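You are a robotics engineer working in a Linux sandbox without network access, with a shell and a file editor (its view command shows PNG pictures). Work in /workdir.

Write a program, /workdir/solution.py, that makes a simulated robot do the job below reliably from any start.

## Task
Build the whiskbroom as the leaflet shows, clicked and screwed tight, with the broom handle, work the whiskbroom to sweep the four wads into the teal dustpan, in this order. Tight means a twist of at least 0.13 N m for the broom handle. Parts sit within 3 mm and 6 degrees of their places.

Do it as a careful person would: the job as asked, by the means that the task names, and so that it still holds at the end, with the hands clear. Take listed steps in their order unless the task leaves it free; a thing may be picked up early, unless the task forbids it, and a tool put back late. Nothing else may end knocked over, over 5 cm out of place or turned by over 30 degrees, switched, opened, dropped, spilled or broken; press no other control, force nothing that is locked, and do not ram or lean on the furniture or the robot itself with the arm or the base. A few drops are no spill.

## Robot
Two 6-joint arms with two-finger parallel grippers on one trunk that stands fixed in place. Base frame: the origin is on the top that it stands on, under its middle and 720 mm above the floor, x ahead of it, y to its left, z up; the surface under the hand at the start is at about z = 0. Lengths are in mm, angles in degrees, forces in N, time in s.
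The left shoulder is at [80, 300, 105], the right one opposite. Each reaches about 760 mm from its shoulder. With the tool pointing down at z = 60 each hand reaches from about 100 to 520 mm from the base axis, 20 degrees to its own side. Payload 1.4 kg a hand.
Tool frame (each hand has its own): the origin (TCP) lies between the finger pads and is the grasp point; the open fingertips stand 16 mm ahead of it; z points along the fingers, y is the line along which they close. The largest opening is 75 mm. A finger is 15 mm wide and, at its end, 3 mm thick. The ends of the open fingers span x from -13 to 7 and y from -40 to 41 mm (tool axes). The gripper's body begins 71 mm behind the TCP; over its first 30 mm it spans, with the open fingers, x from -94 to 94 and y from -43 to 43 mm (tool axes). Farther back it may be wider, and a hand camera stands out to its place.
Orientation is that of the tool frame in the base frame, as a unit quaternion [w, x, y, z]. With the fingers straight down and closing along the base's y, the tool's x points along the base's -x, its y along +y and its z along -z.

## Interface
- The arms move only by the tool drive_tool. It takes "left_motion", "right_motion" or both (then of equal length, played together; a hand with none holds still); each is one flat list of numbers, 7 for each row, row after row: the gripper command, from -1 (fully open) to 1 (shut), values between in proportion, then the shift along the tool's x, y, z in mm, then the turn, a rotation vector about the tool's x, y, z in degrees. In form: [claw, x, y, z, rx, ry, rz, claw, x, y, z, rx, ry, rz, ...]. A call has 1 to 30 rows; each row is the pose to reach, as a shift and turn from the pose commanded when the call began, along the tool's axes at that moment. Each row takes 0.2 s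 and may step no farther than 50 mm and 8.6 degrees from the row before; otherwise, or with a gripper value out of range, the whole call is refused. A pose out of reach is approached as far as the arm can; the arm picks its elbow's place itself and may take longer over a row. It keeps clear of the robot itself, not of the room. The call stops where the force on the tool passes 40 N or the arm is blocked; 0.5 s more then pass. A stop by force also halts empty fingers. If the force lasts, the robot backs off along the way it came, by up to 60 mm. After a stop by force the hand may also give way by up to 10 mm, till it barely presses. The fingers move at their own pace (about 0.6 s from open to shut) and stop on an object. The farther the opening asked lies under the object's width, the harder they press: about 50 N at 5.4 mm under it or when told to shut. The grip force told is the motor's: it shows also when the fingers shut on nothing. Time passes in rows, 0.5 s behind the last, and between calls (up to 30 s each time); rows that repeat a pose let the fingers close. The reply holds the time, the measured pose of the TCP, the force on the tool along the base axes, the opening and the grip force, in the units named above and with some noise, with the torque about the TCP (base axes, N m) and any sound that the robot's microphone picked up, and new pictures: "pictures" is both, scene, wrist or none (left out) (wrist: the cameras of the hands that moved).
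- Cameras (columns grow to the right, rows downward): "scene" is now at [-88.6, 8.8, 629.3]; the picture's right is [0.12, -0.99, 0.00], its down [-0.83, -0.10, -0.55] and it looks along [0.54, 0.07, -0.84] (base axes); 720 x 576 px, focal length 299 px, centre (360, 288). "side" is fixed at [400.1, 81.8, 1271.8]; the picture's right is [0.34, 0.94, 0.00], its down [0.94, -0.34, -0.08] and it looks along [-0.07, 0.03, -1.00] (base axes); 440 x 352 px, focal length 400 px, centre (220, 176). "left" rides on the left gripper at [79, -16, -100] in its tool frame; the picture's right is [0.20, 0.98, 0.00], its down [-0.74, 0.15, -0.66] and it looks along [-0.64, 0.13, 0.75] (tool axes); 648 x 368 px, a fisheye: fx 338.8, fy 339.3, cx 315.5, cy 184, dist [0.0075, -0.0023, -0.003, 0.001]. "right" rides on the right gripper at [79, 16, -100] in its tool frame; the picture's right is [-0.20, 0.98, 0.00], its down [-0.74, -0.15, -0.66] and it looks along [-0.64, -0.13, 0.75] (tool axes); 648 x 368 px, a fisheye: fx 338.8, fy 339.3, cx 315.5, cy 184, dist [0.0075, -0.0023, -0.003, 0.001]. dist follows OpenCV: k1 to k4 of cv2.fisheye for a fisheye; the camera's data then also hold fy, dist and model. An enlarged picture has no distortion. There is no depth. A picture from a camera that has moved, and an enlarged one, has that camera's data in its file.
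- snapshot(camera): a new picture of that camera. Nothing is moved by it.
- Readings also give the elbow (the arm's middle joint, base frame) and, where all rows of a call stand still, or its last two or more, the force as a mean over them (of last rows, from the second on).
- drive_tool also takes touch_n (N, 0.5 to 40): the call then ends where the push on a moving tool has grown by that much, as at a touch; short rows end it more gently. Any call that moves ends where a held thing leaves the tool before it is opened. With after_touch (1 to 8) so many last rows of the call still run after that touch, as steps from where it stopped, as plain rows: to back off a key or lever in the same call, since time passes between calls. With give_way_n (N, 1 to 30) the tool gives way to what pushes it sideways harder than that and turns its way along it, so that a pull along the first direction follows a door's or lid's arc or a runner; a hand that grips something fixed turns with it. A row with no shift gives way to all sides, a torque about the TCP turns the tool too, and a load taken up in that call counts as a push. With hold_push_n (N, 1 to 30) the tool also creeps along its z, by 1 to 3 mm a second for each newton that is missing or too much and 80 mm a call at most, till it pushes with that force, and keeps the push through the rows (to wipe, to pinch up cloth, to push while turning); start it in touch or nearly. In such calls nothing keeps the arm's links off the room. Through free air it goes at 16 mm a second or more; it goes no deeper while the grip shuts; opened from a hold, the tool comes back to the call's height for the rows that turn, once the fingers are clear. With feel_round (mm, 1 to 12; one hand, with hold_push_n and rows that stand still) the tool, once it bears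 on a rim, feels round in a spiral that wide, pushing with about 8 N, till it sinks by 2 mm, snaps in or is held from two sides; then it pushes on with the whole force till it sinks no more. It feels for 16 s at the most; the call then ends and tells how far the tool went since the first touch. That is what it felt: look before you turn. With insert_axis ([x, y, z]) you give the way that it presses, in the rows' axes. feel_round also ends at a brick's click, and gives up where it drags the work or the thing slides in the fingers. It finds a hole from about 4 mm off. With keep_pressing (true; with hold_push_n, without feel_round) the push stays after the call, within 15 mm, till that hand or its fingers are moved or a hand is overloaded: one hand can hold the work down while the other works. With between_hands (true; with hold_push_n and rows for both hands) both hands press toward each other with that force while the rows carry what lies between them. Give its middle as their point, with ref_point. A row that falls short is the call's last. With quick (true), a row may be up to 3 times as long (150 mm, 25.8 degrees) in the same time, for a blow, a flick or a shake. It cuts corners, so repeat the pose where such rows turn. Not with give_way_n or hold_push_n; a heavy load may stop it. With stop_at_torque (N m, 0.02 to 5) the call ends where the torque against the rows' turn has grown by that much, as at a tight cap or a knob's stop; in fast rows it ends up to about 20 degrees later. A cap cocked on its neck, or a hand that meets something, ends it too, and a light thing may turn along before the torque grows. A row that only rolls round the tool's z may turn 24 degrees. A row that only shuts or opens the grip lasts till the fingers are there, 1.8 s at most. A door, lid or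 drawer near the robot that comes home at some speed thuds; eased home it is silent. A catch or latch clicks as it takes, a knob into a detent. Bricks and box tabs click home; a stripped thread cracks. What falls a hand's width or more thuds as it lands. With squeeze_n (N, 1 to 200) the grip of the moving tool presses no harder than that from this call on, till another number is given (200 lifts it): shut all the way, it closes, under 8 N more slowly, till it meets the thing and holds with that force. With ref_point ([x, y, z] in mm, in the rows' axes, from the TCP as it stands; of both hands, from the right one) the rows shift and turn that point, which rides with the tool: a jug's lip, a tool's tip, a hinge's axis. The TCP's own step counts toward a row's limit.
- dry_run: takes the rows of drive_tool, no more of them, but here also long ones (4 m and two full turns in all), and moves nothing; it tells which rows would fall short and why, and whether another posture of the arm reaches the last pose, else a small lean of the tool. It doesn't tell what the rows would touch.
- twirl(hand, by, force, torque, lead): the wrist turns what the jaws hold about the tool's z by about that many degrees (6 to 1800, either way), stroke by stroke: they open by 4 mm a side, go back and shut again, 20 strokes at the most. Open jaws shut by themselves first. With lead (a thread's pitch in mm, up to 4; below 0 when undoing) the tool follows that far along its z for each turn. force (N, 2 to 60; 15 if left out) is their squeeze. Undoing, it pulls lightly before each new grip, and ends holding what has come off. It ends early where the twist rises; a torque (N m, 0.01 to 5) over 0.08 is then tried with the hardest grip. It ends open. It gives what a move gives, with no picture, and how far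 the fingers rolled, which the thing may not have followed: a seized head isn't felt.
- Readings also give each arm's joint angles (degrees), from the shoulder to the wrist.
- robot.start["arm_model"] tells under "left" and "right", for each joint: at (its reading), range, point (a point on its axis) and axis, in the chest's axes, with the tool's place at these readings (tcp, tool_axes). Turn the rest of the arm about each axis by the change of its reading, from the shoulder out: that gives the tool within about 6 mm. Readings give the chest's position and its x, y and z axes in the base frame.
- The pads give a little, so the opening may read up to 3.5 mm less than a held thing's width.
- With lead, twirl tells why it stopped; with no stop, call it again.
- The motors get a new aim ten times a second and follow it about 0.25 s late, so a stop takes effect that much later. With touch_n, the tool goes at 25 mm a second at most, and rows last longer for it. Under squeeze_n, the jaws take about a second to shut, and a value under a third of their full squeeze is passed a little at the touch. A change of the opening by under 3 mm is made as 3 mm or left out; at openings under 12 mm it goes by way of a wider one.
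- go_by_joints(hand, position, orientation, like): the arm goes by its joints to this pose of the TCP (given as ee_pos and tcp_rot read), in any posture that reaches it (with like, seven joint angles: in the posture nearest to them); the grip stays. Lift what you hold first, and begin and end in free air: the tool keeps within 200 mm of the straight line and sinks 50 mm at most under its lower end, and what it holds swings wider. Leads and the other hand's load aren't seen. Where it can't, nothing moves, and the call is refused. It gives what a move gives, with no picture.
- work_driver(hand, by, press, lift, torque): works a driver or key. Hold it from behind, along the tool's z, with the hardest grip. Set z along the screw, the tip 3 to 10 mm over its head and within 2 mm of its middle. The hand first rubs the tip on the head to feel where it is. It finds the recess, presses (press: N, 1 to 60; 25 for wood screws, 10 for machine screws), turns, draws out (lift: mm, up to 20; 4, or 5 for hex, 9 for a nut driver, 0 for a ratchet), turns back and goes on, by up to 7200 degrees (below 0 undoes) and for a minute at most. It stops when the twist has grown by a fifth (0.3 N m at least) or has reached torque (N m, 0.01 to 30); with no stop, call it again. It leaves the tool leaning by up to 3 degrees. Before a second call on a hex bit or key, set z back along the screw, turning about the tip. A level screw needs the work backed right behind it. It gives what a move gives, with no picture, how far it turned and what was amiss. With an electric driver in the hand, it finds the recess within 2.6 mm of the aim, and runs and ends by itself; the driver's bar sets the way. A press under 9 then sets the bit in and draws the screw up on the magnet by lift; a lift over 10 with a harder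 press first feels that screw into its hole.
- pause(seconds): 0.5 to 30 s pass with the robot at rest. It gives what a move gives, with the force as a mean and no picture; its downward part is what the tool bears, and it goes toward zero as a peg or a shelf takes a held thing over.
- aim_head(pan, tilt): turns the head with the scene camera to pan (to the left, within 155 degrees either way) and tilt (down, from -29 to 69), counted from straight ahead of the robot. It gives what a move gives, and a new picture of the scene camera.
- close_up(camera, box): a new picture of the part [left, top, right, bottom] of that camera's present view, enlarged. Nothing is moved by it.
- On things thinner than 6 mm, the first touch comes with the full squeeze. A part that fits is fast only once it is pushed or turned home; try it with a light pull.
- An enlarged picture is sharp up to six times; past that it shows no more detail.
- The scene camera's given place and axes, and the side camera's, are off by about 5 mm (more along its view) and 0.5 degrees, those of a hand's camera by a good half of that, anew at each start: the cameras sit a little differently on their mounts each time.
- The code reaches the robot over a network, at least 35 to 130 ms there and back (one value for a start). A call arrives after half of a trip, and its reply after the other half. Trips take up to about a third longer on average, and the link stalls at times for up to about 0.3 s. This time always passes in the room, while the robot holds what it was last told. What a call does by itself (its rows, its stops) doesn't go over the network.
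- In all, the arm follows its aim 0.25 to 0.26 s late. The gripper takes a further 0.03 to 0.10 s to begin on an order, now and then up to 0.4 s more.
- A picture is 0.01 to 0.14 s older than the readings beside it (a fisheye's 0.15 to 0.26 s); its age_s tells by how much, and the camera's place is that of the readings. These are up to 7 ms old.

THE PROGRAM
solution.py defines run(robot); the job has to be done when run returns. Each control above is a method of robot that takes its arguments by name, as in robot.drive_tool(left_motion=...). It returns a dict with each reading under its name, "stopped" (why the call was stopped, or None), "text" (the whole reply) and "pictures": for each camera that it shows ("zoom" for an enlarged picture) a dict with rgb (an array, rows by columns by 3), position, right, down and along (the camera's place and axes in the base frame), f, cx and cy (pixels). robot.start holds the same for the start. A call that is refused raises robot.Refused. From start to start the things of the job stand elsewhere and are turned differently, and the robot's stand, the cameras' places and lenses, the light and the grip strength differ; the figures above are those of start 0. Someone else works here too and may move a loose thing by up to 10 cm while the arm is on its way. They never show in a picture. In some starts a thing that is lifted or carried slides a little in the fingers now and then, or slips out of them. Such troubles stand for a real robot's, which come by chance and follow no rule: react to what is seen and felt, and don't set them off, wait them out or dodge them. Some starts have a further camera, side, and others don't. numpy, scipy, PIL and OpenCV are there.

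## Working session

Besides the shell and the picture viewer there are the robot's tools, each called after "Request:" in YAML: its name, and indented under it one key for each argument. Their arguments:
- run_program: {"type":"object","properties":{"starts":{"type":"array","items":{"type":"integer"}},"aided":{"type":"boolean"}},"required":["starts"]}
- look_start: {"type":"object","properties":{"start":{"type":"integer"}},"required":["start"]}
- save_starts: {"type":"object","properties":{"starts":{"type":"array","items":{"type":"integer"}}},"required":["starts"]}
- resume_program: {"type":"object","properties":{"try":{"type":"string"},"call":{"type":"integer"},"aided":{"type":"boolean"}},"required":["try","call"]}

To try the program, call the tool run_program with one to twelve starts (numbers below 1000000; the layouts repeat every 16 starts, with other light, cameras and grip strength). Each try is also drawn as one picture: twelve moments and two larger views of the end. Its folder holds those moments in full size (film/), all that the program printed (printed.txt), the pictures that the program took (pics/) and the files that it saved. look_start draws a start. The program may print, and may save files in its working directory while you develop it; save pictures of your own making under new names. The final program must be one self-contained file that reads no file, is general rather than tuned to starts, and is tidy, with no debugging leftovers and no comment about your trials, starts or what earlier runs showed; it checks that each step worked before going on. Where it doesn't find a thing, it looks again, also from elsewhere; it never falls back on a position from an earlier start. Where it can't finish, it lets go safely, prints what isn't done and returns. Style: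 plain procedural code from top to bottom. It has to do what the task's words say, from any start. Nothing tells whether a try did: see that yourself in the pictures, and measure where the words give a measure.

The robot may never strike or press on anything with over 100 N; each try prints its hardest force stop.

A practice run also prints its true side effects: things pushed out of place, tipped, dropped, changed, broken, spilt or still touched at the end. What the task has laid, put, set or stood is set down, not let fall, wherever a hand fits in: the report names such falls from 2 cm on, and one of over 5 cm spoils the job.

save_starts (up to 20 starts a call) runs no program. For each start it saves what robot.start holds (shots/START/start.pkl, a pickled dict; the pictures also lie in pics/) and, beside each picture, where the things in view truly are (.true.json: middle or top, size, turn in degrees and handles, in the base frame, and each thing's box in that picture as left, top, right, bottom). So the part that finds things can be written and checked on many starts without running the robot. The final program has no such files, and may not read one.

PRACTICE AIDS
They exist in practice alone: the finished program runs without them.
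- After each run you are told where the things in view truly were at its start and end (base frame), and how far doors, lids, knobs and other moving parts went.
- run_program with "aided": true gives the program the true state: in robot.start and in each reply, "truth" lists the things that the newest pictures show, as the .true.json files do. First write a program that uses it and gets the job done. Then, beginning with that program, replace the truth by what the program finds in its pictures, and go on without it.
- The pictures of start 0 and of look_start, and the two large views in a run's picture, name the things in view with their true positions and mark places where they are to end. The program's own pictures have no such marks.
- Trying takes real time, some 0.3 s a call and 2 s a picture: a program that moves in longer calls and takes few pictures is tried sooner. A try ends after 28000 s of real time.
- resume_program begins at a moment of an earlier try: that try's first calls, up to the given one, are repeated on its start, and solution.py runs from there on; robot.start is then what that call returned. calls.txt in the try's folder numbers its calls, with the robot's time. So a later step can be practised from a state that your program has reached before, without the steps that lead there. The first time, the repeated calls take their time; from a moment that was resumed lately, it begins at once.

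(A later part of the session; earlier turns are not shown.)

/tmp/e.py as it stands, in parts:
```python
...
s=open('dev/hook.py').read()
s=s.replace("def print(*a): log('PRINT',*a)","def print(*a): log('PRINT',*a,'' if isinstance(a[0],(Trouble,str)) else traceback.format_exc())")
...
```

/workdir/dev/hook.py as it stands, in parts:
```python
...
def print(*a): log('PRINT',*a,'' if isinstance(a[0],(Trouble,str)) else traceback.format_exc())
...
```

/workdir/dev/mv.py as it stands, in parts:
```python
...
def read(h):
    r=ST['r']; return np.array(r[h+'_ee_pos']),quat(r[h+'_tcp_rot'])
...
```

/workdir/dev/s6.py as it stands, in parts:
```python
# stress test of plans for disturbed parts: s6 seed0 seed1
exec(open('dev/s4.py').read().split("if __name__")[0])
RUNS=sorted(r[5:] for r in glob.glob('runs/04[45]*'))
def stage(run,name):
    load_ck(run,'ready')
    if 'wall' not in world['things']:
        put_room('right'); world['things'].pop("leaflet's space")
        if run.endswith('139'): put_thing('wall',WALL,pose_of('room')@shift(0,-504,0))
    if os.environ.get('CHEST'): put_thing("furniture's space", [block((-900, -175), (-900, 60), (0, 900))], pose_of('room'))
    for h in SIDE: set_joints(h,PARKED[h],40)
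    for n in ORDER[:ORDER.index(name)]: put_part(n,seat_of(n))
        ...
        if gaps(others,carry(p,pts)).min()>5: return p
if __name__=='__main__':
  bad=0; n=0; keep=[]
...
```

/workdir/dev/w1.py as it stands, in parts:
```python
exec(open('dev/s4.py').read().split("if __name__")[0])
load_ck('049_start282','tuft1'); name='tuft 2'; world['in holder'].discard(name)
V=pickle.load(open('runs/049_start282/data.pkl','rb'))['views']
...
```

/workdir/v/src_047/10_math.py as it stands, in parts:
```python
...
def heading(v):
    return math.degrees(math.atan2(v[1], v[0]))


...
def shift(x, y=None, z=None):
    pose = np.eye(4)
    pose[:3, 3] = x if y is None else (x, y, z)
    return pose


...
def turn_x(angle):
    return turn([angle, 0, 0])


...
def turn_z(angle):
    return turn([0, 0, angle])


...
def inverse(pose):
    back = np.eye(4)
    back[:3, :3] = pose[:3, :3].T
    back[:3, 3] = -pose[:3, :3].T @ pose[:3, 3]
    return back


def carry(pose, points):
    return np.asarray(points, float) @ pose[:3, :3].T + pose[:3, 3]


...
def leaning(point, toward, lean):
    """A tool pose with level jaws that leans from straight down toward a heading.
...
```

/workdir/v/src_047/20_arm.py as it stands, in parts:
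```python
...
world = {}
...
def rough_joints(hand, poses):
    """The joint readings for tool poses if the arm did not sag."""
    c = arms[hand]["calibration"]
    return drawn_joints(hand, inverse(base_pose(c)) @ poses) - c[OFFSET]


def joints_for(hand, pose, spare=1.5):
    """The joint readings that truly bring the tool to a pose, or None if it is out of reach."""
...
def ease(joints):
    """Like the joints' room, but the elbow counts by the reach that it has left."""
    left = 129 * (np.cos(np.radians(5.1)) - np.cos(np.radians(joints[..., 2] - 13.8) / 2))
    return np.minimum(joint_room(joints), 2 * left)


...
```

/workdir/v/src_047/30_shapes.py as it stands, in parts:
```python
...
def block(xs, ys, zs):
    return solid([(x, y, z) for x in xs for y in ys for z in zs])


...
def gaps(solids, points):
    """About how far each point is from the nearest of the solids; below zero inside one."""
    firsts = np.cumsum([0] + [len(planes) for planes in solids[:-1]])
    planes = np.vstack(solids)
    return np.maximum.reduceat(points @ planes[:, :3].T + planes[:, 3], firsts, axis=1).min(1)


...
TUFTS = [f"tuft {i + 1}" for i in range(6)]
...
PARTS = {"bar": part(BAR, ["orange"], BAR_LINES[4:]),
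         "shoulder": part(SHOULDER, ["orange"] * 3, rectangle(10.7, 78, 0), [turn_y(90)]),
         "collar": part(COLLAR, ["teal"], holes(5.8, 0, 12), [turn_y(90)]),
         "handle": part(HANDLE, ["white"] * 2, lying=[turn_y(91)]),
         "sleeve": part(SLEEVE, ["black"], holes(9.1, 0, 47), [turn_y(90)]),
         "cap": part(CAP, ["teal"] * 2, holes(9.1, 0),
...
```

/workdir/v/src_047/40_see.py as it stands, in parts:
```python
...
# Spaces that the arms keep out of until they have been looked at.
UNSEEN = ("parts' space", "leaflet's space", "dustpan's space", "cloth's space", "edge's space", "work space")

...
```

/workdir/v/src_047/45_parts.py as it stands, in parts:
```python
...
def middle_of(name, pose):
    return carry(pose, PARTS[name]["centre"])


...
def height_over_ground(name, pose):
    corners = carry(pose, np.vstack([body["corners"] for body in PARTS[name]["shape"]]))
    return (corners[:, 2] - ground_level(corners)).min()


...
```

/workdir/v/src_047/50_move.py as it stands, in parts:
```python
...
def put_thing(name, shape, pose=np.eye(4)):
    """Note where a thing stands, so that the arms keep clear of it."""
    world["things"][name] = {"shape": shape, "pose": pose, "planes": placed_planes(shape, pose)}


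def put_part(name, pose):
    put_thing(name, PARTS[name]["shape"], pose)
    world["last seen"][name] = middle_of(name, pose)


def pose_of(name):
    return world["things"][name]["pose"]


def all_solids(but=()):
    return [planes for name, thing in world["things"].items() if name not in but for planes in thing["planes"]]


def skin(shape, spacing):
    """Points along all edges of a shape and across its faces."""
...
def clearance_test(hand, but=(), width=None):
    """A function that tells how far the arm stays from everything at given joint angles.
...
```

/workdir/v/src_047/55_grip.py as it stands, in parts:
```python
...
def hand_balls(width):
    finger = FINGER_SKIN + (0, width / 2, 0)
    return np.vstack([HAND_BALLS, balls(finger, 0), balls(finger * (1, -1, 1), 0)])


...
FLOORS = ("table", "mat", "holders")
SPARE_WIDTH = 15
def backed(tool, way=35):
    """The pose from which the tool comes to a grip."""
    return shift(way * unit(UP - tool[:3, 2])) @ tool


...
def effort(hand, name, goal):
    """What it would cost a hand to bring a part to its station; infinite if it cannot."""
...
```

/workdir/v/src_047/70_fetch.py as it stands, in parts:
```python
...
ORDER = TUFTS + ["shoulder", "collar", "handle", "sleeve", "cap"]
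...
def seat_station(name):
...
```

```bash
cd /workdir; for f in runs/0[2-4]*/log.txt; do if grep -q "STOP.*left the tool\|HEARD.*thud" $f; then echo "== $f $(grep -c 'ALL DONE' $f)"; grep -B3 -A6 "STOP.*left the tool\|HEARD.*thud" $f | grep "take \|STOP\|thud\|best_pose" | cut -c1-130 | head -5; fi; done; ls runs/0[2-4]*/log.txt | wc -l; grep -l "ALL DONE" runs/*/log.txt | wc -l
```

```text
== runs/021_start1/log.txt 0
[388 t=646 cpu=2] KEY heard thud, thud
[388 t=646 cpu=2] HEARD thud, thud
== runs/027_start96/log.txt 0
[310 t=533 cpu=121] take left tuft 6 [23.5, 75.0]
[312 t=539 cpu=121] HEARD thud
[312 t=539 cpu=121] STOP stopped in row 8 (left hand): the held thing left the tool; the commanded pose is now the measured one [a
[328 t=565 cpu=124] best_pose tuft 6 (array([145.6, -99.2,  11.2]), 'tilt', 5, 'yaw', -5, np.float64(0.19))
[341 t=582 cpu=127] best_pose tuft 6 (array([ 174.6, -243.8,   -1. ]), 'tilt', 0, 'yaw', 40, np.float64(0.0))
== runs/033_start122/log.txt 1
[622 t=1100 cpu=207] HEARD thud
[644 t=1134 cpu=212] best_pose broom (array([-141.1,  -92.8,   27.5]), 'tilt', 91, 'yaw', 105, np.float64(0.37))
== runs/036_start141/log.txt 0
[433 t=769 cpu=67] HEARD thud
== runs/037_start173/log.txt 1
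[302 t=553 cpu=81] take right shoulder [0.0, 8.2]
[303 t=556 cpu=81] STOP stopped in row 7 (right hand): the held thing left the tool; the commanded pose is now the measured one [a
[320 t=580 cpu=85] best_pose shoulder (array([  12.3, -239.9,   27.1]), 'tilt', 93, 'yaw', 7, np.float64(0.68))
== runs/040_start203/log.txt 0
[270 t=468 cpu=71] HEARD pop, thud
[272 t=469 cpu=72] STOP stopped in row 1 (left hand): the held thing left the tool; the commanded pose is now the measured one [ar
== runs/041_start211/log.txt 1
[715 t=1346 cpu=157] best_pose broom (array([-78.6,   6.7,  89.4]), 'tilt', 81, 'yaw', 4, np.float64(0.4))
[715 t=1346 cpu=160] best_pose broom (array([ -5.1, -78.5,  30.8]), 'tilt', 92, 'yaw', 70, np.float64(0.4))
[715 t=1346 cpu=165] best_pose broom (array([  7.2,  49.5, 116.6]), 'tilt', 110, 'yaw', -153, np.float64(0.38))
[718 t=1382 cpu=165] HEARD thud
[731 t=1394 cpu=170] best_pose broom (array([-43.2,   6.7,  28.9]), 'tilt', 55, 'yaw', -161, np.float64(0.16))
== runs/044_start226/log.txt 1
[464 t=976 cpu=140] take right sleeve [0.0, 24.0]
[466 t=982 cpu=140] HEARD thud
[466 t=982 cpu=140] STOP stopped in row 13 (right hand): the held thing left the tool; the commanded pose is now the measured one 
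[482 t=1008 cpu=146] best_pose sleeve (array([  38.4, -191.3,   12.8]), 'tilt', 90, 'yaw', -57, np.float64(0.72))
== runs/045_start251/log.txt 1
[312 t=538 cpu=90] take right shoulder [0.0, 8.3]
[313 t=539 cpu=90] STOP stopped in row 5 (right hand): the held thing left the tool; the commanded pose is now the measured one [a
[329 t=567 cpu=95] best_pose shoulder (array([-94.5, -57.7,  27.5]), 'tilt', 94, 'yaw', -30, np.float64(0.72))
== runs/049_start282/log.txt 0
[108 t=216 cpu=51] take right tuft 2 [0.0, 16.8]
[110 t=225 cpu=51] HEARD thud
[110 t=225 cpu=51] STOP stopped in row 25 (right hand): the held thing left the tool; the commanded pose is now the measured one [
[127 t=247 cpu=56] best_pose tuft 2 (array([14.5, 22.9, 10.3]), 'tilt', 90, 'yaw', 136, np.float64(0.53))
[127 t=247 cpu=57] best_pose tuft 2 (array([59. , 60.3, 16.6]), 'tilt', 75, 'yaw', -37, np.float64(0.44))
102
55
```

```bash
cd /workdir; cat > dev/w2.py <<'E'
# coverage of dropped parts: w2 kind seed0 seed1
exec(open('dev/s6.py').read().split("if __name__")[0])
def dropped(seed,kind):
    r=np.random.default_rng(seed); run=RUNS[seed%len(RUNS)]
    name=TUFTS[r.integers(6)] if kind=='tuft' else kind
    stage(run,name); put_thing("furniture", [block((-900, -175), (-900, 60), (0, 900))], pose_of('room')); world['in holder'].discard(name)
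    world['built']=['bar']+ORDER[:ORDER.index(name)]
    others=all_solids((name,'table','mat',"cloth's space","dustpan's space")); pts=skin(PARTS[name]['shape'],6); rests=PARTS[name]['rests']
    while True:
        x,y=r.uniform(-190,90),(r.uniform(-110,310) if kind=='tuft' else r.uniform(-250,110))
        p=shift(x,y,0)@turn_z(r.uniform(0,360))@rests[r.integers(kind in('tuft','handle'),len(rests))]
        p=shift(0,0,-height_over_ground(name,p))@p
        if middle_of(name,p)[2]<38+20*(kind=='shoulder') and gaps(others,carry(p,pts)).min()>1 and gaps(world['things']["cloth's space"]['planes'],carry(p,pts)).min()>-10: break
    put_part(name,p)
    zone='behind' if x>15 and abs(y)<120 else 'far side' if x>15 else 'holders' if y>120 else 'jig' if x>-50 and abs(y)<120 else 'open'
    return name,zone,run
if __name__=='__main__':
  out=[]
  for seed in range(int(sys.argv[2]),int(sys.argv[3])):
    name,zone,run=dropped(seed,sys.argv[1]); t=time.time()
    c=effort('left',name,seat_station(name)); c=c if c<1000 else effort('right',name,seat_station(name))
    print(seed,run,name.replace(' ',''),zone.replace(' ',''),int(c<1000),middle_of(name,pose_of(name)).round(),'%.0fs'%(time.time()-t),flush=True)
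E
cat > dev/w2.sh <<'E'
cat "$@" | awk '{k=substr($3,1,4)" "$4; n[k]++; s[k]+=$5} END{for(k in n) print k, s[k]"/"n[k]}' | sort
E
export OMP_NUM_THREADS=1 OPENBLAS_NUM_THREADS=1; (timeout 280 python dev/w2.py tuft 0 150 > v/w2a.txt & (for k in shoulder collar handle sleeve cap; do timeout 56 python dev/w2.py $k 0 40; done) > v/w2b.txt; wait); bash dev/w2.sh v/w2a.txt v/w2b.txt
```

```text
Traceback (most recent call last):
  File "/workdir/dev/w2.py", line 2, in <module>
    exec(open('dev/s6.py').read().split("if __name__")[0])
    ~~~~^^^^^^^^^^^^^^^^^^^^^^^^^^^^^^^^^^^^^^^^^^^^^^^^^^
  File "<string>", line 2
    exec(open('dev/s4.py').read().split("
                                        ^
SyntaxError: unterminated string literal (detected at line 2)
Traceback (most recent call last):
  File "/workdir/dev/w2.py", line 2, in <module>
    exec(open('dev/s6.py').read().split("if __name__")[0])
    ~~~~^^^^^^^^^^^^^^^^^^^^^^^^^^^^^^^^^^^^^^^^^^^^^^^^^^
  File "<string>", line 2
    exec(open('dev/s4.py').read().split("
                                        ^
SyntaxError: unterminated string literal (detected at line 2)
Traceback (most recent call last):
  File "/workdir/dev/w2.py", line 2, in <module>
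    exec(open('dev/s6.py').read().split("if __name__")[0])
    ~~~~^^^^^^^^^^^^^^^^^^^^^^^^^^^^^^^^^^^^^^^^^^^^^^^^^^
  File "<string>", line 2
    exec(open('dev/s4.py').read().split("
                                        ^
SyntaxError: unterminated string literal (detected at line 2)
Traceback (most recent call last):
  File "/workdir/dev/w2.py", line 2, in <module>
    exec(open('dev/s6.py').read().split("if __name__")[0])
    ~~~~^^^^^^^^^^^^^^^^^^^^^^^^^^^^^^^^^^^^^^^^^^^^^^^^^^
  File "<string>", line 2
    exec(open('dev/s4.py').read().split("
                                        ^
SyntaxError: unterminated string literal (detected at line 2)
Traceback (most recent call last):
  File "/workdir/dev/w2.py", line 2, in <module>
    exec(open('dev/s6.py').read().split("if __name__")[0])
    ~~~~^^^^^^^^^^^^^^^^^^^^^^^^^^^^^^^^^^^^^^^^^^^^^^^^^^
  File "<string>", line 2
    exec(open('dev/s4.py').read().split("
                                        ^
SyntaxError: unterminated string literal (detected at line 2)
Traceback (most recent call last):
  File "/workdir/dev/w2.py", line 2, in <module>
    exec(open('dev/s6.py').read().split("if __name__")[0])
    ~~~~^^^^^^^^^^^^^^^^^^^^^^^^^^^^^^^^^^^^^^^^^^^^^^^^^^
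  File "<string>", line 2
    exec(open('dev/s4.py').read().split("
                                        ^
SyntaxError: unterminated string literal (detected at line 2)
```

```bash
cd /workdir; sed -i "2s/.*/exec(open('dev\/s6.py').read().split(\"\\\\nif __name__\")[0])/" dev/w2.py; sed -n 2p dev/w2.py
export OMP_NUM_THREADS=1 OPENBLAS_NUM_THREADS=1; (timeout 280 python dev/w2.py tuft 0 150 > v/w2a.txt & (for k in shoulder collar handle sleeve cap; do timeout 56 python dev/w2.py $k 0 40; done) > v/w2b.txt; wait) 2>&1 | tail -5; bash dev/w2.sh v/w2a.txt v/w2b.txt
```

```text
exec(open('dev/s6.py').read().split("\nif __name__")[0])
cap behind 1/3
cap farside 2/3
cap jig 0/1
cap open 11/11
coll behind 1/5
coll farside 3/3
coll jig 2/2
coll open 30/30
hand behind 1/2
hand farside 1/1
hand jig 1/1
hand open 36/36
shou behind 0/1
shou open 39/39
slee behind 1/5
slee farside 3/3
slee jig 2/2
slee open 30/30
tuft behind 1/9
tuft farside 15/29
tuft holders 7/18
tuft jig 11/17
tuft open 69/77
```

```bash
cd /workdir; cat > dev/w3.py <<'E'
exec(open('dev/w2.py').read().split("\nif __name__")[0])
def pinch_options(hand,name,skews,rolls):
    pose=pose_of(name); own=skin(PARTS[name]['shape'],4); points=carry(pose,own); top=own[:,2].max()
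    floors=[planes for floor in FLOORS[:2] for planes in world['things'][floor]['planes']]
    for height in np.linspace(6,top-5,int(top/18)+1):
        pivot=carry(pose,(0,0,height))
        for skew in skews:
            for back in (0,180):
                for lean in range(-48,61,12):
                  for roll in rolls:
                    tool=leaning(pivot,heading(pose[:3,2])+skew+back,lean)@turn_x(roll)@shift(0,0,-10)
                    if ease(rough_joints(hand,tool))<2: continue
                    x,y,z=carry(inverse(tool),points).T
                    between=y[(z<17)&(x<9)&(x>0.91*z-23)]
                    if not len(between) or np.ptp(between)>60: continue
                    tool=tool@shift(0,(between.max()+between.min())/2,0); spread=np.ptp(between)
                    around=hand_balls(spread+SPARE_WIDTH); low=(gaps(floors,carry(tool,around[:,:3]))-around[:,3]).min()
                    if low<-4: continue
                    tool=shift(0,0,max(0,1-low))@tool
                    yield abs(skew)/15+abs(height-top/2)/30+abs(roll)/10+max(0,-low),tool,spread,(round(height),skew,back,lean,roll)
def find_pinch(hand,name,skews,rolls,but=()):
    for cost,tool,spread,tag in sorted(pinch_options(hand,name,skews,rolls),key=lambda o:o[0]):
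        clearance=clearance_test(hand,(name,'table','mat')+but,spread+SPARE_WIDTH)
        if all((j:=joints_for(hand,p)) is not None and clearance(j)>1 for p in (tool,backed(tool,15),backed(tool))): return tag
if __name__=='__main__':
  for line in open(sys.argv[1]).readlines()[int(sys.argv[2])::2]:
    w=line.split()
    if w[4]=='1': continue
    name,zone,run=dropped(int(w[0]),'tuft' if 'tuft' in w[2] else w[2]); t=time.time()
    if pose_of(name)[2,2]>.9: print(w[0],name,zone,'upright'); continue
    S=(0,15,-15,30,-30,45,-45); res=None
    for label,a in (('square',((0,),(0,))),('skew',(S,(0,))),('cloth',(S,(0,),("cloth's space",))),('roll',(S,(15,-15),("cloth's space",))),('later',(S,(0,),("cloth's space",)+tuple(TUFTS[TUFTS.index(name)+1:]) if name in TUFTS else ()))):
        res=find_pinch('left',name,*a) or find_pinch('right',name,*a)
        if res: break
    print(w[0],name,zone,middle_of(name,pose_of(name)).round(),round(heading(pose_of(name)[:3,2])),label if res else 'NONE',res,'%.0fs'%(time.time()-t),flush=True)
E
export OMP_NUM_THREADS=1 OPENBLAS_NUM_THREADS=1; cat v/w2a.txt v/w2b.txt > v/w2c.txt; (timeout 500 python dev/w3.py v/w2c.txt 0 > v/w3a.txt & timeout 500 python dev/w3.py v/w2c.txt 1 > v/w3b.txt; wait) 2>&1 | tail -5; sort -k4,4 v/w3a.txt v/w3b.txt | cut -c1-100
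```

```text
4 cap behind [ 74. -66.  13.] -9 roll (6, 30, 0, 24, -15) 2s
4 collar behind [ 74. -66.  14.] -9 roll (6, 30, 0, 24, -15) 1s
4 shoulder behind [ 74. -66.  24.] -9 NONE None 2s
4 sleeve behind [ 74. -66.  13.] -9 roll (24, 30, 0, 24, -15) 3s
1 cap jig [-47.  92.  24.] 52 skew (6, -15, 0, 60, 0) 0s
5 cap behind [35. 41. 21.] -174 NONE None 2s
5 collar behind [35. 41. 24.] -174 roll (6, -15, 180, 0, 15) 1s
5 sleeve behind [35. 41. 22.] -174 NONE None 5s
28 collar behind [49. 69. 14.] -84 NONE None 1s
28 handle behind [49. 69. 11.] -84 square (6, 0, 180, 0, 0) 0s
28 sleeve behind [49. 69. 13.] -84 NONE None 3s
12 tuft 4 behind [ 75. -30.   8.] 65 skew (58, 30, 180, 60, 0) 0s
141 tuft 3 behind [  89. -109.   12.] -25 square (23, 0, 0, -12, 0) 0s
34 tuft 1 behind [54. -8. 17.] -126 cloth (58, 15, 0, 60, 0) 1s
41 tuft 4 behind [48. 37. 12.] 94 roll (23, 0, 180, 36, 15) 4s
58 tuft 4 behind [ 47. -51.  17.] 110 NONE None 8s
64 tuft 4 behind [ 50. -74.  12.] -95 skew (92, 30, 0, -24, 0) 2s
78 tuft 5 behind [ 66. 108.   8.] -59 skew (40, -15, 0, 60, 0) 1s
82 tuft 5 behind [ 49. -19.  12.] -97 roll (58, 15, 0, 60, 15) 3s
109 tuft 4 far side [ 34. 293.  12.] -42 cloth (75, 0, 0, -12, 0) 2s
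112 tuft 2 far side [ 46. 225.  16.] 6 square (23, 0, 0, 12, 0) 0s
116 tuft 2 far side [ 56. 292.  16.] -18 cloth (92, 0, 0, 0, 0) 2s
124 tuft 6 far side [ 30. 297.  21.] 179 roll (40, 0, 180, 12, -15) 3s
13 tuft 6 far side [ 65. 304.   8.] 103 cloth (40, 0, 180, -12, 0) 2s
139 tuft 3 far side [ 54. 209.  16.] 29 square (6, 0, 0, 12, 0) 0s
21 tuft 2 far side [ 78. 174.   8.] 71 cloth (40, 0, 0, -12, 0) 2s
28 tuft 4 far side [ 58. 212.  12.] -78 cloth (40, 0, 0, 0, 0) 2s
39 tuft 6 far side [ 73. 170.   8.] -85 cloth (40, 0, 0, 12, 0) 2s
50 tuft 5 far side [ 43. 120.  21.] -100 square (40, 0, 0, 36, 0) 0s
74 tuft 2 far side [ 81. 217.  12.] 95 cloth (40, 0, 0, 0, 0) 2s
85 tuft 5 far side [ 56. 223.   8.] 83 square (40, 0, 180, -12, 0) 0s
91 tuft 5 far side [ 65. 234.   8.] 105 skew (92, -15, 180, 12, 0) 1s
94 tuft 1 far side [ 31. 193.  16.] 16 square (40, 0, 0, 12, 0) 0s
100 tuft 5 holders [-110.  154.   21.] 119 square (40, 0, 180, 0, 0) 0s
101 tuft 2 holders [-89. 220.  21.] 123 skew (40, 30, 180, 36, 0) 1s
119 tuft 3 holders [ 15. 234.  21.] -38 square (40, 0, 0, 0, 0) 0s
135 tuft 3 holders [-111.  268.   21.] -95 square (40, 0, 0, -12, 0) 0s
148 tuft 1 holders [-82. 287.  21.] -140 skew (75, -30, 180, 12, 0) 1s
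32 tuft 6 holders [  2. 298.  21.] -102 square (58, 0, 0, 12, 0) 0s
42 tuft 1 holders [-164.  300.   21.] -176 NONE None 8s
62 tuft 3 holders [  4. 279.  21.] 95 skew (40, 15, 180, -24, 0) 1s
69 tuft 1 holders [-188.  175.   17.] -77 skew (23, 15, 0, 60, 0) 2s
9 tuft 3 holders [ 11. 274.  21.] -140 skew (58, -30, 180, 12, 0) 1s
99 tuft 6 holders [-18. 129.  21.] 13 square (6, 0, 0, 36, 0) 0s
10 tuft 5 jig [-46. -53.  17.] -112 skew (75, -30, 0, -12, 0) 1s
108 tuft 1 jig [-13. -60.  21.] 36 square (6, 0, 0, 48, 0) 0s
15 tuft 6 jig [-30. -49.  17.] -101 skew (92, -45, 0, 0, 0) 2s
65 tuft 2 jig [-45.  47.  17.] 82 skew (40, -30, 180, -36, 0) 2s
77 tuft 1 jig [-36.  -8.  21.] 30 square (40, 0, 0, 48, 0) 0s
93 tuft 6 jig [-38.  83.  21.] 67 square (23, 0, 180, -36, 0) 0s
125 tuft 3 open [-52.  54.  21.] -25 square (40, 0, 0, 36, 0) 0s
128 tuft 5 open [-58.  72.  21.] 55 square (40, 0, 0, 36, 0) 0s
16 tuft 4 open [-69. -70.  21.] 35 square (40, 0, 0, 24, 0) 0s
18 tuft 6 open [-57. -59.  21.] 23 square (40, 0, 0, 36, 0) 0s
52 tuft 6 open [-57. -61.  21.] -62 square (40, 0, 0, 36, 0) 0s
55 tuft 6 open [-171.   96.   21.] 32 square (40, 0, 0, -12, 0) 0s
90 tuft 4 open [ -74. -110.   21.] -43 square (40, 0, 0, 12, 0) 0s
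95 tuft 3 open [-75.  90.  21.] -32 square (40, 0, 0, 24, 0) 0s
14 cap far side [  43. -120.   12.] -107 square (6, 0, 180, 48, 0) 0s
21 collar behind upright
21 sleeve behind upright
```

```bash
cd /workdir && cp v/final_047.py solution.py && cat src/*.py | diff - solution.py && echo same && wc -l solution.py src/*.py
```

```text
same
  2604 solution.py
   130 src/10_math.py
   207 src/20_arm.py
   177 src/30_shapes.py
   267 src/40_see.py
   298 src/45_parts.py
   353 src/50_move.py
   189 src/55_grip.py
   102 src/60_start.py
   514 src/70_fetch.py
   265 src/80_sweep.py
   102 src/90_run.py
  5208 total
```

```bash
cd /workdir && cat src/70_fetch.py
```

```text
# ---------------------------------------------------------------- fetching parts


def study_from_here(hand, target, radius):
    """A picture of a place; a wide one from the same spot tells where exactly the camera is."""
    recalibrate(hand)
    view, wide = take_picture(hand, target, radius), take_picture(hand)
    if fix_on_kit(wide):
        view["camera"] = wide["camera"]
    return view


def study(hand, target, radius, distance, toward=None, **options):
    go_to_look(hand, target, radius, distance, toward, **options)
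    return study_from_here(hand, target, radius)


def direction_of(view, target):
    return unit(target - view["camera"][:3, 3])


def inspect(hand, name):
    """Look closely at a part from two sides, or more if it fits badly; tells whether it is near where it was last seen."""
    radius, views, fit = PARTS[name]["radius"], [], 0
    for side in (-45, 45, 0, 100, -100):
        middle = middle_of(name, pose_of(name))
        toward = carry(turn_z(heading(middle - true_links(hand, PARKED[hand])[0][:3, 3]) + side), (1, 0, -1))
        try:
            views.append(study(hand, middle, radius + 20, 130 + 1.3 * radius, toward, but=[name],
                               apart=[direction_of(view, middle) for view in views]))
        except NoView:
            continue
        if len(views) > 1:
            pose, fit = best_pose(name, views, middle, [world["things"].pop(name)["pose"]])
            if fit < 0.45:
                return False
            put_part(name, pose)
            if len(views) == 4 or fit > 0.66 and length(middle_of(name, pose) - middle) < 15:
                break
    if fit < 0.5:
        del world["things"][name]
    return fit >= 0.5


def search(name):
    """Find a part anew, first near where it was last seen and then all over the table."""
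    world["things"].pop(name, None)
    world["in holder"].discard(name)
    last = world["last seen"][name]
    areas = [(x, y) for x in (-200, 0) for y in (-350, -120, 120, 350)]
    areas.sort(key=lambda area: length(area - last[:2]))
    for centre, radius in [(last[:2], 140), (last[:2], 250)] + [(area, 180) for area in areas]:
        hand = "left" if centre[1] > 0 else "right"
        park(OTHER[hand])
        put_thing("parts' space", [drum((radius, 0), (radius, 80))], shift(*centre, 0))
        world["searches"] += 1
        views = []
        for around in (-110, 0, 110):
            toward = carry(turn_z(around + wrap(37 * world["searches"], 90)), (0.45, 0, -1))
            try:
                views.append(study(hand, (*centre, 12), radius, 170 + 0.6 * radius, toward, slack=15))
            except NoView:
                continue
        del world["things"]["parts' space"]
        if len(views) > 1:
            find_parts([name], views, centre, radius)
        if name in world["things"]:
            return
    raise Trouble(f"the {name} was not found")


def last_look(hand, name):
    """The small motion that brings a part from where it was seen to where it shows now; None if it is gone."""
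    pose = pose_of(name)
    middle = middle_of(name, pose)
    views = [take_picture(hand, middle, PARTS[name]["radius"] + 15)]
    doubt = np.array([1.5, 1.5, 0.7, 0.2, 0.2, 1])
    motion, share = fit_edges(views, {name: pose}, shift(middle), doubt, 3)
    moved = climb(name, patches(name, views, middle), pose, [0, 1])[1]
    other, other_share = fit_edges(views, {name: moved}, shift(middle), doubt, 3)
    if other_share > share + 0.17:
        motion, share = other @ moved @ inverse(pose), other_share
    return motion if share > 0.25 and length(carry(motion, middle) - middle) < 6 else None


def take(hand, name, tool, width):
    """Close the fingers on a part at a pose of the tool, after a last look at it."""
    world["tried"].append(tool)
    set_jaws(hand, width + SPARE_WIDTH)
    travel(hand, joints_along(hand, [backed(tool)])[0])
    rest(hand)
    arms[hand]["taken from"] = [] if name in world["in holder"] else [pose_of(name)]
    world["in holder"].discard(name)
    motion = last_look(hand, name)
    if motion is None:
        raise Trouble(f"the {name} is not where it was seen")
    pose, tool = motion @ pose_of(name), motion @ tool
    glide(hand, backed(tool, 8), 6)
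    settle(hand, backed(tool, 8), tool, np.zeros(3), 1.2)
    set_jaws(hand, 0)
    gripped = opening(hand)
    if abs(gripped - width + 1) > (7 if name == "dustpan" else 4):
        set_jaws(hand, width + SPARE_WIDTH)
        glide(hand, backed(tool))
        raise Trouble(f"the fingers missed the {name}: they shut to {gripped} mm")
    arms[hand]["gripped"], arms[hand]["troubles"] = gripped, 0
    off_middle = carry(inverse(tool_now(hand)), tool[:3, 3])[1]
    hold(hand, name, shift(-off_middle * tool[:3, 1]) @ pose)


def tool_for(hand, pose):
    """The tool's pose that brings the held part to a pose."""
    return pose @ inverse(arms[hand]["held"][1])


def release(hand, pose):
    """Open the fingers on a part that rests at a pose and take the hand away."""
    name, tool = held(hand)[0], tool_now(hand)
    let_go(hand, opening(hand) + SPARE_WIDTH, pose)
    on_stick = name in ("handle", "sleeve", "cap", "broom") and pose[2, 2] > 0.9 and tool[2, 3] > 150
    glide(hand, tool @ shift(0, 0, -35) if on_stick else backed(tool), 6)


def set_down(hand, pose):
    """Stand the held part at a pose and take the hand away."""
    travel(hand, joints_along(hand, [shift(0, 0, 18) @ tool_for(hand, pose)])[0])
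    rest(hand)
    check_hold(hand, [take_picture(hand, middle_of(*held(hand)), PARTS[held(hand)[0]]["radius"] + 10)])
    tool = tool_for(hand, pose)
    glide(hand, shift(0, 0, 5) @ tool, 4)
    glide(hand, shift(0, 0, -0.7) @ tool, 1.5)
    release(hand, pose)


def put_aside(hand):
    """Set the held part down at a free place or where it was taken from, tipped up a little if the grip needs that."""
    name = held(hand)[0]
    near_floor, in_air = clearance_test(hand, FLOORS), clearance_test(hand)
    around = hand_balls(opening(hand) + SPARE_WIDTH)
    floors = [planes for floor in FLOORS for planes in world["things"][floor]["planes"]]
    rests = [place["pose"] @ twin for place in spare_stations(name) for twin in world["grips"][name]["twins"]]
    for tip, pose in [(0, pose) for pose in rests + arms[hand]["taken from"]] + [(tip, pose) for tip in (12, 24, 36) for pose in rests]:
        if tip:
            axis = unit(np.cross(UP, tool_for(hand, pose)[:3, 2]))
            middle = shift(middle_of(name, pose))
            pose = middle @ turn(tip * axis) @ inverse(middle) @ pose
            pose = shift(0, 0, -height_over_ground(name, pose)) @ pose
        tool = tool_for(hand, pose)
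        if (gaps(floors, carry(tool, around[:, :3])) - around[:, 3]).min() > -0.5:
            joints = [joints_for(hand, step, 3) for step in (tool, shift(0, 0, 18) @ tool, backed(tool))]
            if all(step is not None for step in joints) and min(near_floor(joints[0]), in_air(joints[1])) > 5:
                return set_down(hand, pose)
    raise Trouble(f"no place was found to put the {name} down")


def held(hand):
    return arms[hand]["held"][0], held_pose(hand)


def check_hold(hand, views):
    """Measure how the part sits in the fingers; if it fits badly where it was, try where it may have slid."""
    name, pose = held(hand)
    tool = tool_now(hand)

    def fit(start):
        motion, share = fit_edges(views, {name: start}, tool, np.array([3, 1, 3, 1, 5, 1.0]), 5)
        return (share + colour_match(name, views, motion @ start)) / 2, motion @ start

    score, fitted = fit(pose)
    if length(fitted[:3, 3] - pose[:3, 3]) > 2.5:
        score, fitted = fit(fitted)
    if score < 0.95 * arms[hand].get("best score", 1):
        slides = [shift(x, 0, z) @ turn_y(tip) for x in (-7, 0, 7) for z in (-3, 4, 11) for tip in range(-20, 21, 4)]
        small = patches(name, views, middle_of(name, pose))
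        seeds = sorted((tool @ slide @ inverse(tool) @ pose for slide in slides), key=lambda seed: -colour_score(name, small, seed))
        other_score, other = max((fit(seed) for seed in seeds[:8]), key=lambda result: result[0])
        if other_score > score + 0.06:
            score, fitted = fit(other)
    arms[hand]["best score"] = max(score, arms[hand].get("best score", 0))
    hold(hand, name, fitted)
    return score


def choose_hand(name, goal):
    """The nearer hand, unless the other one does better; a hand that watches the slots stays there if it can."""
    near = "left" if middle_of(name, pose_of(name))[1] > 0 else "right"
    far, easy = OTHER[near], 7.5 if name in TUFTS else 1000
    if name in TUFTS and arms[far]["watching"] and effort(near, name, goal) < easy:
        return near
    park(far)
    near_effort = effort(near, name, goal)
    if near_effort < easy:
        return near
    park(near)
    if effort(far, name, goal) < near_effort:
        return far
    if near_effort < np.inf:
        return near
    if name not in world["in holder"]:
        del world["things"][name]
    raise Trouble(f"neither hand found a way to take the {name}")


def fetch(hand, name, goal):
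    """Take a part so that it can be brought to its station."""
    for _ in range(4):
        if name not in world["in holder"] and not inspect(hand, name):
            raise Trouble(f"the {name} is not where it was seen")
        here = lifting_station(name)
        tool, width, pose, at_goal, _ = plan_move(hand, name, here, goal)
        if at_goal:
            put_part(name, pose_of(name) @ inverse(pose) @ goal["pose"])
        take(hand, name, tool, width)
        glide(hand, here["moves"][0] @ tool_now(hand), 6)
        if at_goal:
            return
        set_down(hand, pose)
    raise Trouble(f"the {name} could not be taken the right way")


# ---------------------------------------------------------------- fitting parts


def post_watcher(hand, joint, radius):
    """Bring the other hand's camera to where it sees the work from the side and is out of the way."""
    name, tool = held(hand)[0], tool_now(hand)
    staying = hand == "left" and name in TUFTS
    body = carry(tool, block((-120, 120), (-65, 65), (-200, -20))["corners"])
    put_thing("work space", [block((-250, 60), (-140, 140), (0, 330)) if staying else drum((60, 0), (60, 330)),
                             solid(np.vstack([body, body - (JOINTS[name][1] + 10) * UP]))])
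    across = heading(tool[:3, 2]) + 90 * SIDE[hand]
    sight = carry(turn_z(across if hand == "left" else min(across, -35)), (1, 0, -0.35))
    try:
        study(OTHER[hand], joint, radius, 260 if staying else 210, sight, slack=15, but=world["built"])
    finally:
        del world["things"]["work space"]
    arms[OTHER[hand]]["watching"] = True


def look_at_broom(hand, point, radius):
    """A picture of the broom round a point; it corrects the arm's idea of where the broom stands.

    One edge of the thin stud is easily taken for the other, so a poor fit is tried from both sides as well.
    """
    view = take_picture(hand, point, radius)

    def fit(aside):
        start = shift(aside * unit(np.cross(UP, direction_of(view, point))))
        built = {name: start @ pose_of(name) for name in world["built"]}
        motion, share = fit_edges([view], built, shift(point), np.array([1.5, 1.5, 1.5, 0.4, 0.4, 0.4]), 3)
        return share - 0.2 * bool(aside), share, motion @ start

    fits = [fit(0)]
    if fits[0][0] < 0.6 and "shoulder" in world["built"]:
        fits += [fit(aside) for aside in (-4, 4, -8, 8)]
    _, view["share"], motion = max(fits, key=lambda result: result[0])
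    if view["share"] > 0.25:
        view["camera"] = inverse(motion) @ view["camera"]
        arms[hand]["calibration"][:3] -= carry(motion, point) - point
    return view


def watch_joint(hand, joint, radius):
    """Measure with both cameras where the held part is over the broom."""
    views = [look_at_broom(side, joint, radius) for side in (hand, OTHER[hand])]
    check_hold(hand, views)
    name, pose = held(hand)
    if name == "cap":
        hold(hand, name, fit_edges(views, {name: pose}, pose, np.array([0.2, 0.2, 0.2, 0.2, 0.2, 10]), 1.5)[0] @ pose)


def bearing(hand, tool, point, force):
    """The joint aims with which the tool, touching at a pose, bears straight down at a point."""
    joints = joints_along(hand, [shift(0, 0, -0.12 * force) @ tool])[0]
    return np.clip(joints + lead_for(hand, joints, point, -force * UP), JOINT_RANGE[:, 0] + 1, JOINT_RANGE[:, 1] - 1)


def push(hand, tool, point, force):
    """Bear down on a point and ease off again; tells whether something snapped home."""
    shares = (0, 0.25, 0.5, 0.75, 0.9, 1, 1, 1, 1, 0.6, 0.3, 0)
    play(hand, [bearing(hand, tool, point, force * share) for share in shares])
    return "snap" in world["heard"] or "click" in world["heard"]


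def lower(hand, pose, way, lead, step):
    """Take the held part straight down from a pose, with the joints' lead that brought it there."""
    depths = np.r_[np.linspace(0, way, int(abs(way) / step) + 2)[1:], way]
    play(hand, list(aims_along(hand, [tool_for(hand, shift(0, 0, -depth) @ pose) for depth in depths]) + lead))


def enter(hand, seat, entry, radius, least):
    """Bring the held part's underside onto what takes it, by least mm or more, and give the joints' lead.

    entry is the way from their first meeting to the seat. A tuft is lined up above its neighbours' heads.
    After a miss, the aim makes up for the side to which the part drifted.
    """
    name = arms[hand]["held"][0]
    rim = shift(0, 0, entry) @ seat
    hover = 16 if name in TUFTS else 2.5
    travel(hand, joints_along(hand, [tool_for(hand, shift(0, 0, hover + 8) @ rim)])[0])
    look = carry(rim, (0, 0, radius / 3))
    if not arms[OTHER[hand]]["watching"]:
        post_watcher(hand, look, radius)
    rest(hand)
    watch_joint(hand, look, radius)
    glide(hand, tool_for(hand, shift(0, 0, hover + 6.5) @ rim), 4)
    lead, aside, within = None, np.zeros(2), 1.2 if name in TUFTS + ["shoulder"] else 0.7
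    for attempt in range(7):
        over = shift(*aside, hover) @ rim
        lead = settle(hand, tool_for(hand, shift(0, 0, 6.5) @ over), tool_for(hand, over), arms[hand]["held"][1][:3, 3],
                      0.5, shake=1, lead=lead)
        watch_joint(hand, look, radius)
        off = change_between(over, held_pose(hand))
        if length(off[:2]) < within + 0.1 * attempt and abs(off[5]) < 2.5 + attempt:
            lower(hand, over, hover + 6.5, lead, 2)
            if name in TUFTS:
                watch_joint(hand, look, radius)
            off = change_between(rim, held_pose(hand))
            if off[2] < -least and length(off[:2]) < 3.5:
                return lead
            aside = np.clip(aside - 0.5 * off[:2], -within, within)
            lower(hand, held_pose(hand), off[2] - hover - 6.5, lead, 4)
    raise Trouble(f"the {name} did not go on")


# ---------------------------------------------------------------- building the broom

# For each part: the height of its seat, the way that it goes in to get there, how far it must go
# in without a push, the size of the view on the joint, and the pushes with which it snaps home.
JOINTS = {**{name: (16.7, 84.3, 4, 76, (17, 24, 30)) for name in TUFTS},
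          "shoulder": (101, 12.7, 4, 90, (20, 26, 32)),
          "collar": (155, 22, 4, 35, ()),
          "handle": (167.5, 9.5, 3.3, 45, ()),
          "sleeve": (227.3, 55.2, 3.5, 45, ()),
          "cap": (274.7, 7.8, 2, 30, (12, 17, 24))}
SLOT_OF = dict(zip(TUFTS, (2, 1, 0, 3, 4, 5)))
ORDER = TUFTS + ["shoulder", "collar", "handle", "sleeve", "cap"]
TUFT_DROP = 18
LEAST_TWIST = 0.17


def holder_of(name):
    return next((hand for hand in SIDE if arms[hand].get("held", [None])[0] == name), None)


def seat_of(name):
    return shift(0, SLOTS[SLOT_OF[name]] if name in TUFTS else 0, JOINTS[name][0])


def seat_station(name):
    if name in TUFTS:
        return station(shift(0, 0, TUFT_DROP) @ seat_of(name), shift(0, 0, 92), weak=np.inf)
    above = shift(0, 0, JOINTS[name][1] + 11)
    wobbles = [above @ seat_of(name) @ turn(3 * axis) @ inverse(seat_of(name)) for axis in [*np.eye(3), *-np.eye(3)]]
    turns = {"handle": [turn_z(-30), turn_z(-60), turn_z(-90)], "cap": wobbles}
    return station(seat_of(name), above, *turns.get(name, ()), weak=3, steepest=60 if name == "cap" else 180)


def put_on(name):
    """Fetch a part and let it down on the broom as far as it goes without a push."""
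    height, entry, least, radius, _ = JOINTS[name]
    if holder_of(name) is None:
        if name not in world["things"]:
            search(name)
        world["hand"] = choose_hand(name, seat_station(name))
        fetch(world["hand"], name, seat_station(name))
    hand, seat = world["hand"], seat_of(name)
    lead = enter(hand, seat, entry, radius, least)
    world["heard"], world["grip"] = "", shift(0, 0, -height) @ tool_for(hand, seat)
    if name != "handle":
        lower(hand, shift(0, 0, entry - 6.5) @ seat, entry - 6.5 - TUFT_DROP * (name in TUFTS), lead, 5 if name in TUFTS else 3)
    if name in TUFTS and held_pose(hand)[2, 3] > height + TUFT_DROP + 5:
        raise Trouble(f"the {name} stuck on its way down")
    world["put on"] = name


def height_seen(hand, name, pose, radius):
    """How high a part that is about at a pose on the broom truly sits, or None if it is not there."""
    view = look_at_broom(hand, pose[:3, 3] + 2.5 * UP if name == "handle" else middle_of(name, pose), radius)
    motion, share = fit_edges([view], {name: pose}, pose, np.array([0.3, 0.3, 3, 0.5, 0.5, 0.01]), 2.5)
    return (motion @ pose)[2, 3] if share > 0.3 else None


def check_seat(hand, name, seat, within):
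    """Make sure by looking that a part that has been let go sits on its seat; else it is to be fetched anew."""
    radius = JOINTS[name][3]
    seen = height_seen(OTHER[hand], name, seat, radius) if arms[OTHER[hand]]["watching"] else None
    for side in (-1, 1):
        if seen is None or abs(seen - seat[2, 3]) > within:
            go_to_look(hand, middle_of(name, seat), radius, 170, (1, 0.5 * side, -0.6), but=[name])
            seen = height_seen(hand, name, seat, radius)
    if seen is None or abs(seen - seat[2, 3]) > within:
        world["put on"] = None
        raise Trouble(f"the {name} does not sit home")


def press_tuft(hand, name, seat):
    """Let a tuft go in its slot and press it home with the shut fingertips."""
    if holder_of(name):
        let_go(hand, opening(hand) + 10, seat)
        glide(hand, shift(0, 0, 20) @ tool_now(hand), 6)
    if hand == "right":
        park("left")
    set_jaws(hand, 0)
    if opening(hand) > 3:
        raise Trouble(f"the fingers caught on the {name}")
    head, tip = carry(seat, (0, 0, 97)), np.array([5, 0, 15.5])
    clearance, options = clearance_test(hand, [name]), []
    for toward in range(-90, 91, 15):
        for lean in range(12, 50, 6):
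            top = leaning(head, toward, lean) @ shift(-tip)
            joints = joints_for(hand, shift(0, 0, 22) @ top, 3)
            if joints is not None and clearance(joints) > 8:
                room = joint_room(joints + lead_for(hand, joints, head, -24 * UP))
                options.append((np.abs(joints - read_joints(hand)).max() / 25 + lean / 15 + max(0, 3 - room), toward, top))
    if not options:
        raise Trouble(f"the {hand} hand found no way to press the {name}")
    top = min(options, key=lambda option: option[0])[2]
    for _ in range(2):
        travel(hand, joints_along(hand, [shift(0, 0, 22) @ top])[0])
        glide(hand, shift(0, 0, 10) @ top, 5)
        settle(hand, shift(0, 0, 10) @ top, shift(0, 0, 3) @ top, tip, 1.5)
        snapped = any(push(hand, top, head, force) for force in JOINTS[name][4])
        glide(hand, shift(0, 0, 30) @ top, 6)
        if snapped:
            return
    check_seat(hand, name, seat, 0.6)


def snap_on(hand, name, seat):
    """Push a part home until it clicks; a weak grip is first changed for a firm one."""
    if holder_of(name) and arms[hand]["gripped"] < 15:
        release(hand, shift(0, 0, max(0, held_pose(hand)[2, 3] - seat[2, 3])) @ seat)
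    if not holder_of(name):
        park(OTHER[hand])
        here = station(pose_of(name), shift(0, 0, JOINTS[name][1] + 11), weak=np.inf, steepest=55)
        take(hand, name, *plan_move(hand, name, here, here)[:2])
    if not any(push(hand, tool_for(hand, seat), seat[:3, 3], force) for force in JOINTS[name][4]):
        world["put on"] = None
        raise Trouble(f"the {name} did not click")
    release(hand, seat)


def slide_on(hand, name, seat):
    """Bring a loose fit to rest on its seat."""
    if holder_of(name):
        push(hand, tool_for(hand, seat), seat[:3, 3], 6)
        release(hand, seat)
    check_seat(hand, name, seat, 2.5)


def stroke_ends(hand, grip):
    """The angles round the stud between which the hand can carry its grip with room to spare."""
    clearance = clearance_test(hand, ("shoulder", "collar", "handle"), 41)

    def farthest(angles):
        for angle, beyond in zip(angles, angles[1:]):
            joints = joints_for(hand, turn_z(beyond) @ grip)
            if joints is None or ease(joints) < 7 or clearance(joints) < 8:
                return angle
        return angles[-1]

    return max(farthest(range(-45, 45, 5)), -25), min(farthest(range(-45, -135, -5)), -65)


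def screw_on(hand, name, seat):
    """Turn the handle down its stud, stroke by stroke with the whole hand going round it, until it is tight."""
    park(OTHER[hand])
    grip = world["grip"]
    if holder_of(name):
        height = held_pose(hand)[2, 3]
        note_release(hand, held_pose(hand))
    else:
        height = pose_of(name)[2, 3]
        set_jaws(hand, 39)
        travel(hand, joints_along(hand, [shift(0, 0, height) @ grip @ shift(0, 0, -35)])[0])
        glide(hand, shift(0, 0, height) @ grip, 5)
        set_jaws(hand, 0, 40)
    begin_at, end_at = stroke_ends(hand, shift(0, 0, height) @ grip)
    angle, twists, tight, unseen = 0, world.setdefault("twists", []), 0, 0
    for _ in range(2400 // (begin_at - end_at)):
        angles = np.r_[np.linspace(angle, end_at, (angle - end_at) // 4 + 2), end_at]
        poses = [shift(0, 0, height + (a - angle) * 1.5 / 360) @ turn_z(a) @ grip for a in angles]
        follow(hand, poses, np.array([bearing(hand, pose, height * UP, 3.5) - joints_for(hand, pose, 0.8) for pose in poses]))
        twists.append(world["reading"][hand + "_moment"][2])
        set_jaws(hand, 39)
        seen = height_seen(hand, name, shift(0, 0, max(height - 0.4, seat[2, 3])), 28)
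        height, unseen = (height, unseen + 1) if seen is None else (seen, 0)
        put_part(name, shift(0, 0, height))
        tight += twists[-1] > np.percentile(twists, 30) + LEAST_TWIST and height < seat[2, 3] + 2
        angle = begin_at if tight < 2 else (begin_at + end_at) // 2
        angles = np.r_[np.linspace(end_at, angle, (angle - end_at) // 7 + 2), angle]
        follow(hand, [shift(0, 0, height) @ turn_z(a) @ grip for a in angles])
        if tight == 2 or unseen == 2:
            break
        set_jaws(hand, 0, 40)
    set_jaws(hand, 39)
    glide(hand, tool_now(hand) @ shift(0, 0, -35), 6)
    if tight < 2:
        if not inspect(hand, name) or length(pose_of(name)[:2, 3]) > 10:
            world["put on"] = None
        raise Trouble("the handle did not get tight")
    put_part(name, seat)


def add_part(name):
    """Fetch a part, put it on the broom and make it fast."""
    if world["put on"] != name:
        put_on(name)
    fasten = press_tuft if name in TUFTS else screw_on if name == "handle" else snap_on if JOINTS[name][4] else slide_on
    fasten(world["hand"], name, seat_of(name))
    world["built"].append(name)
```

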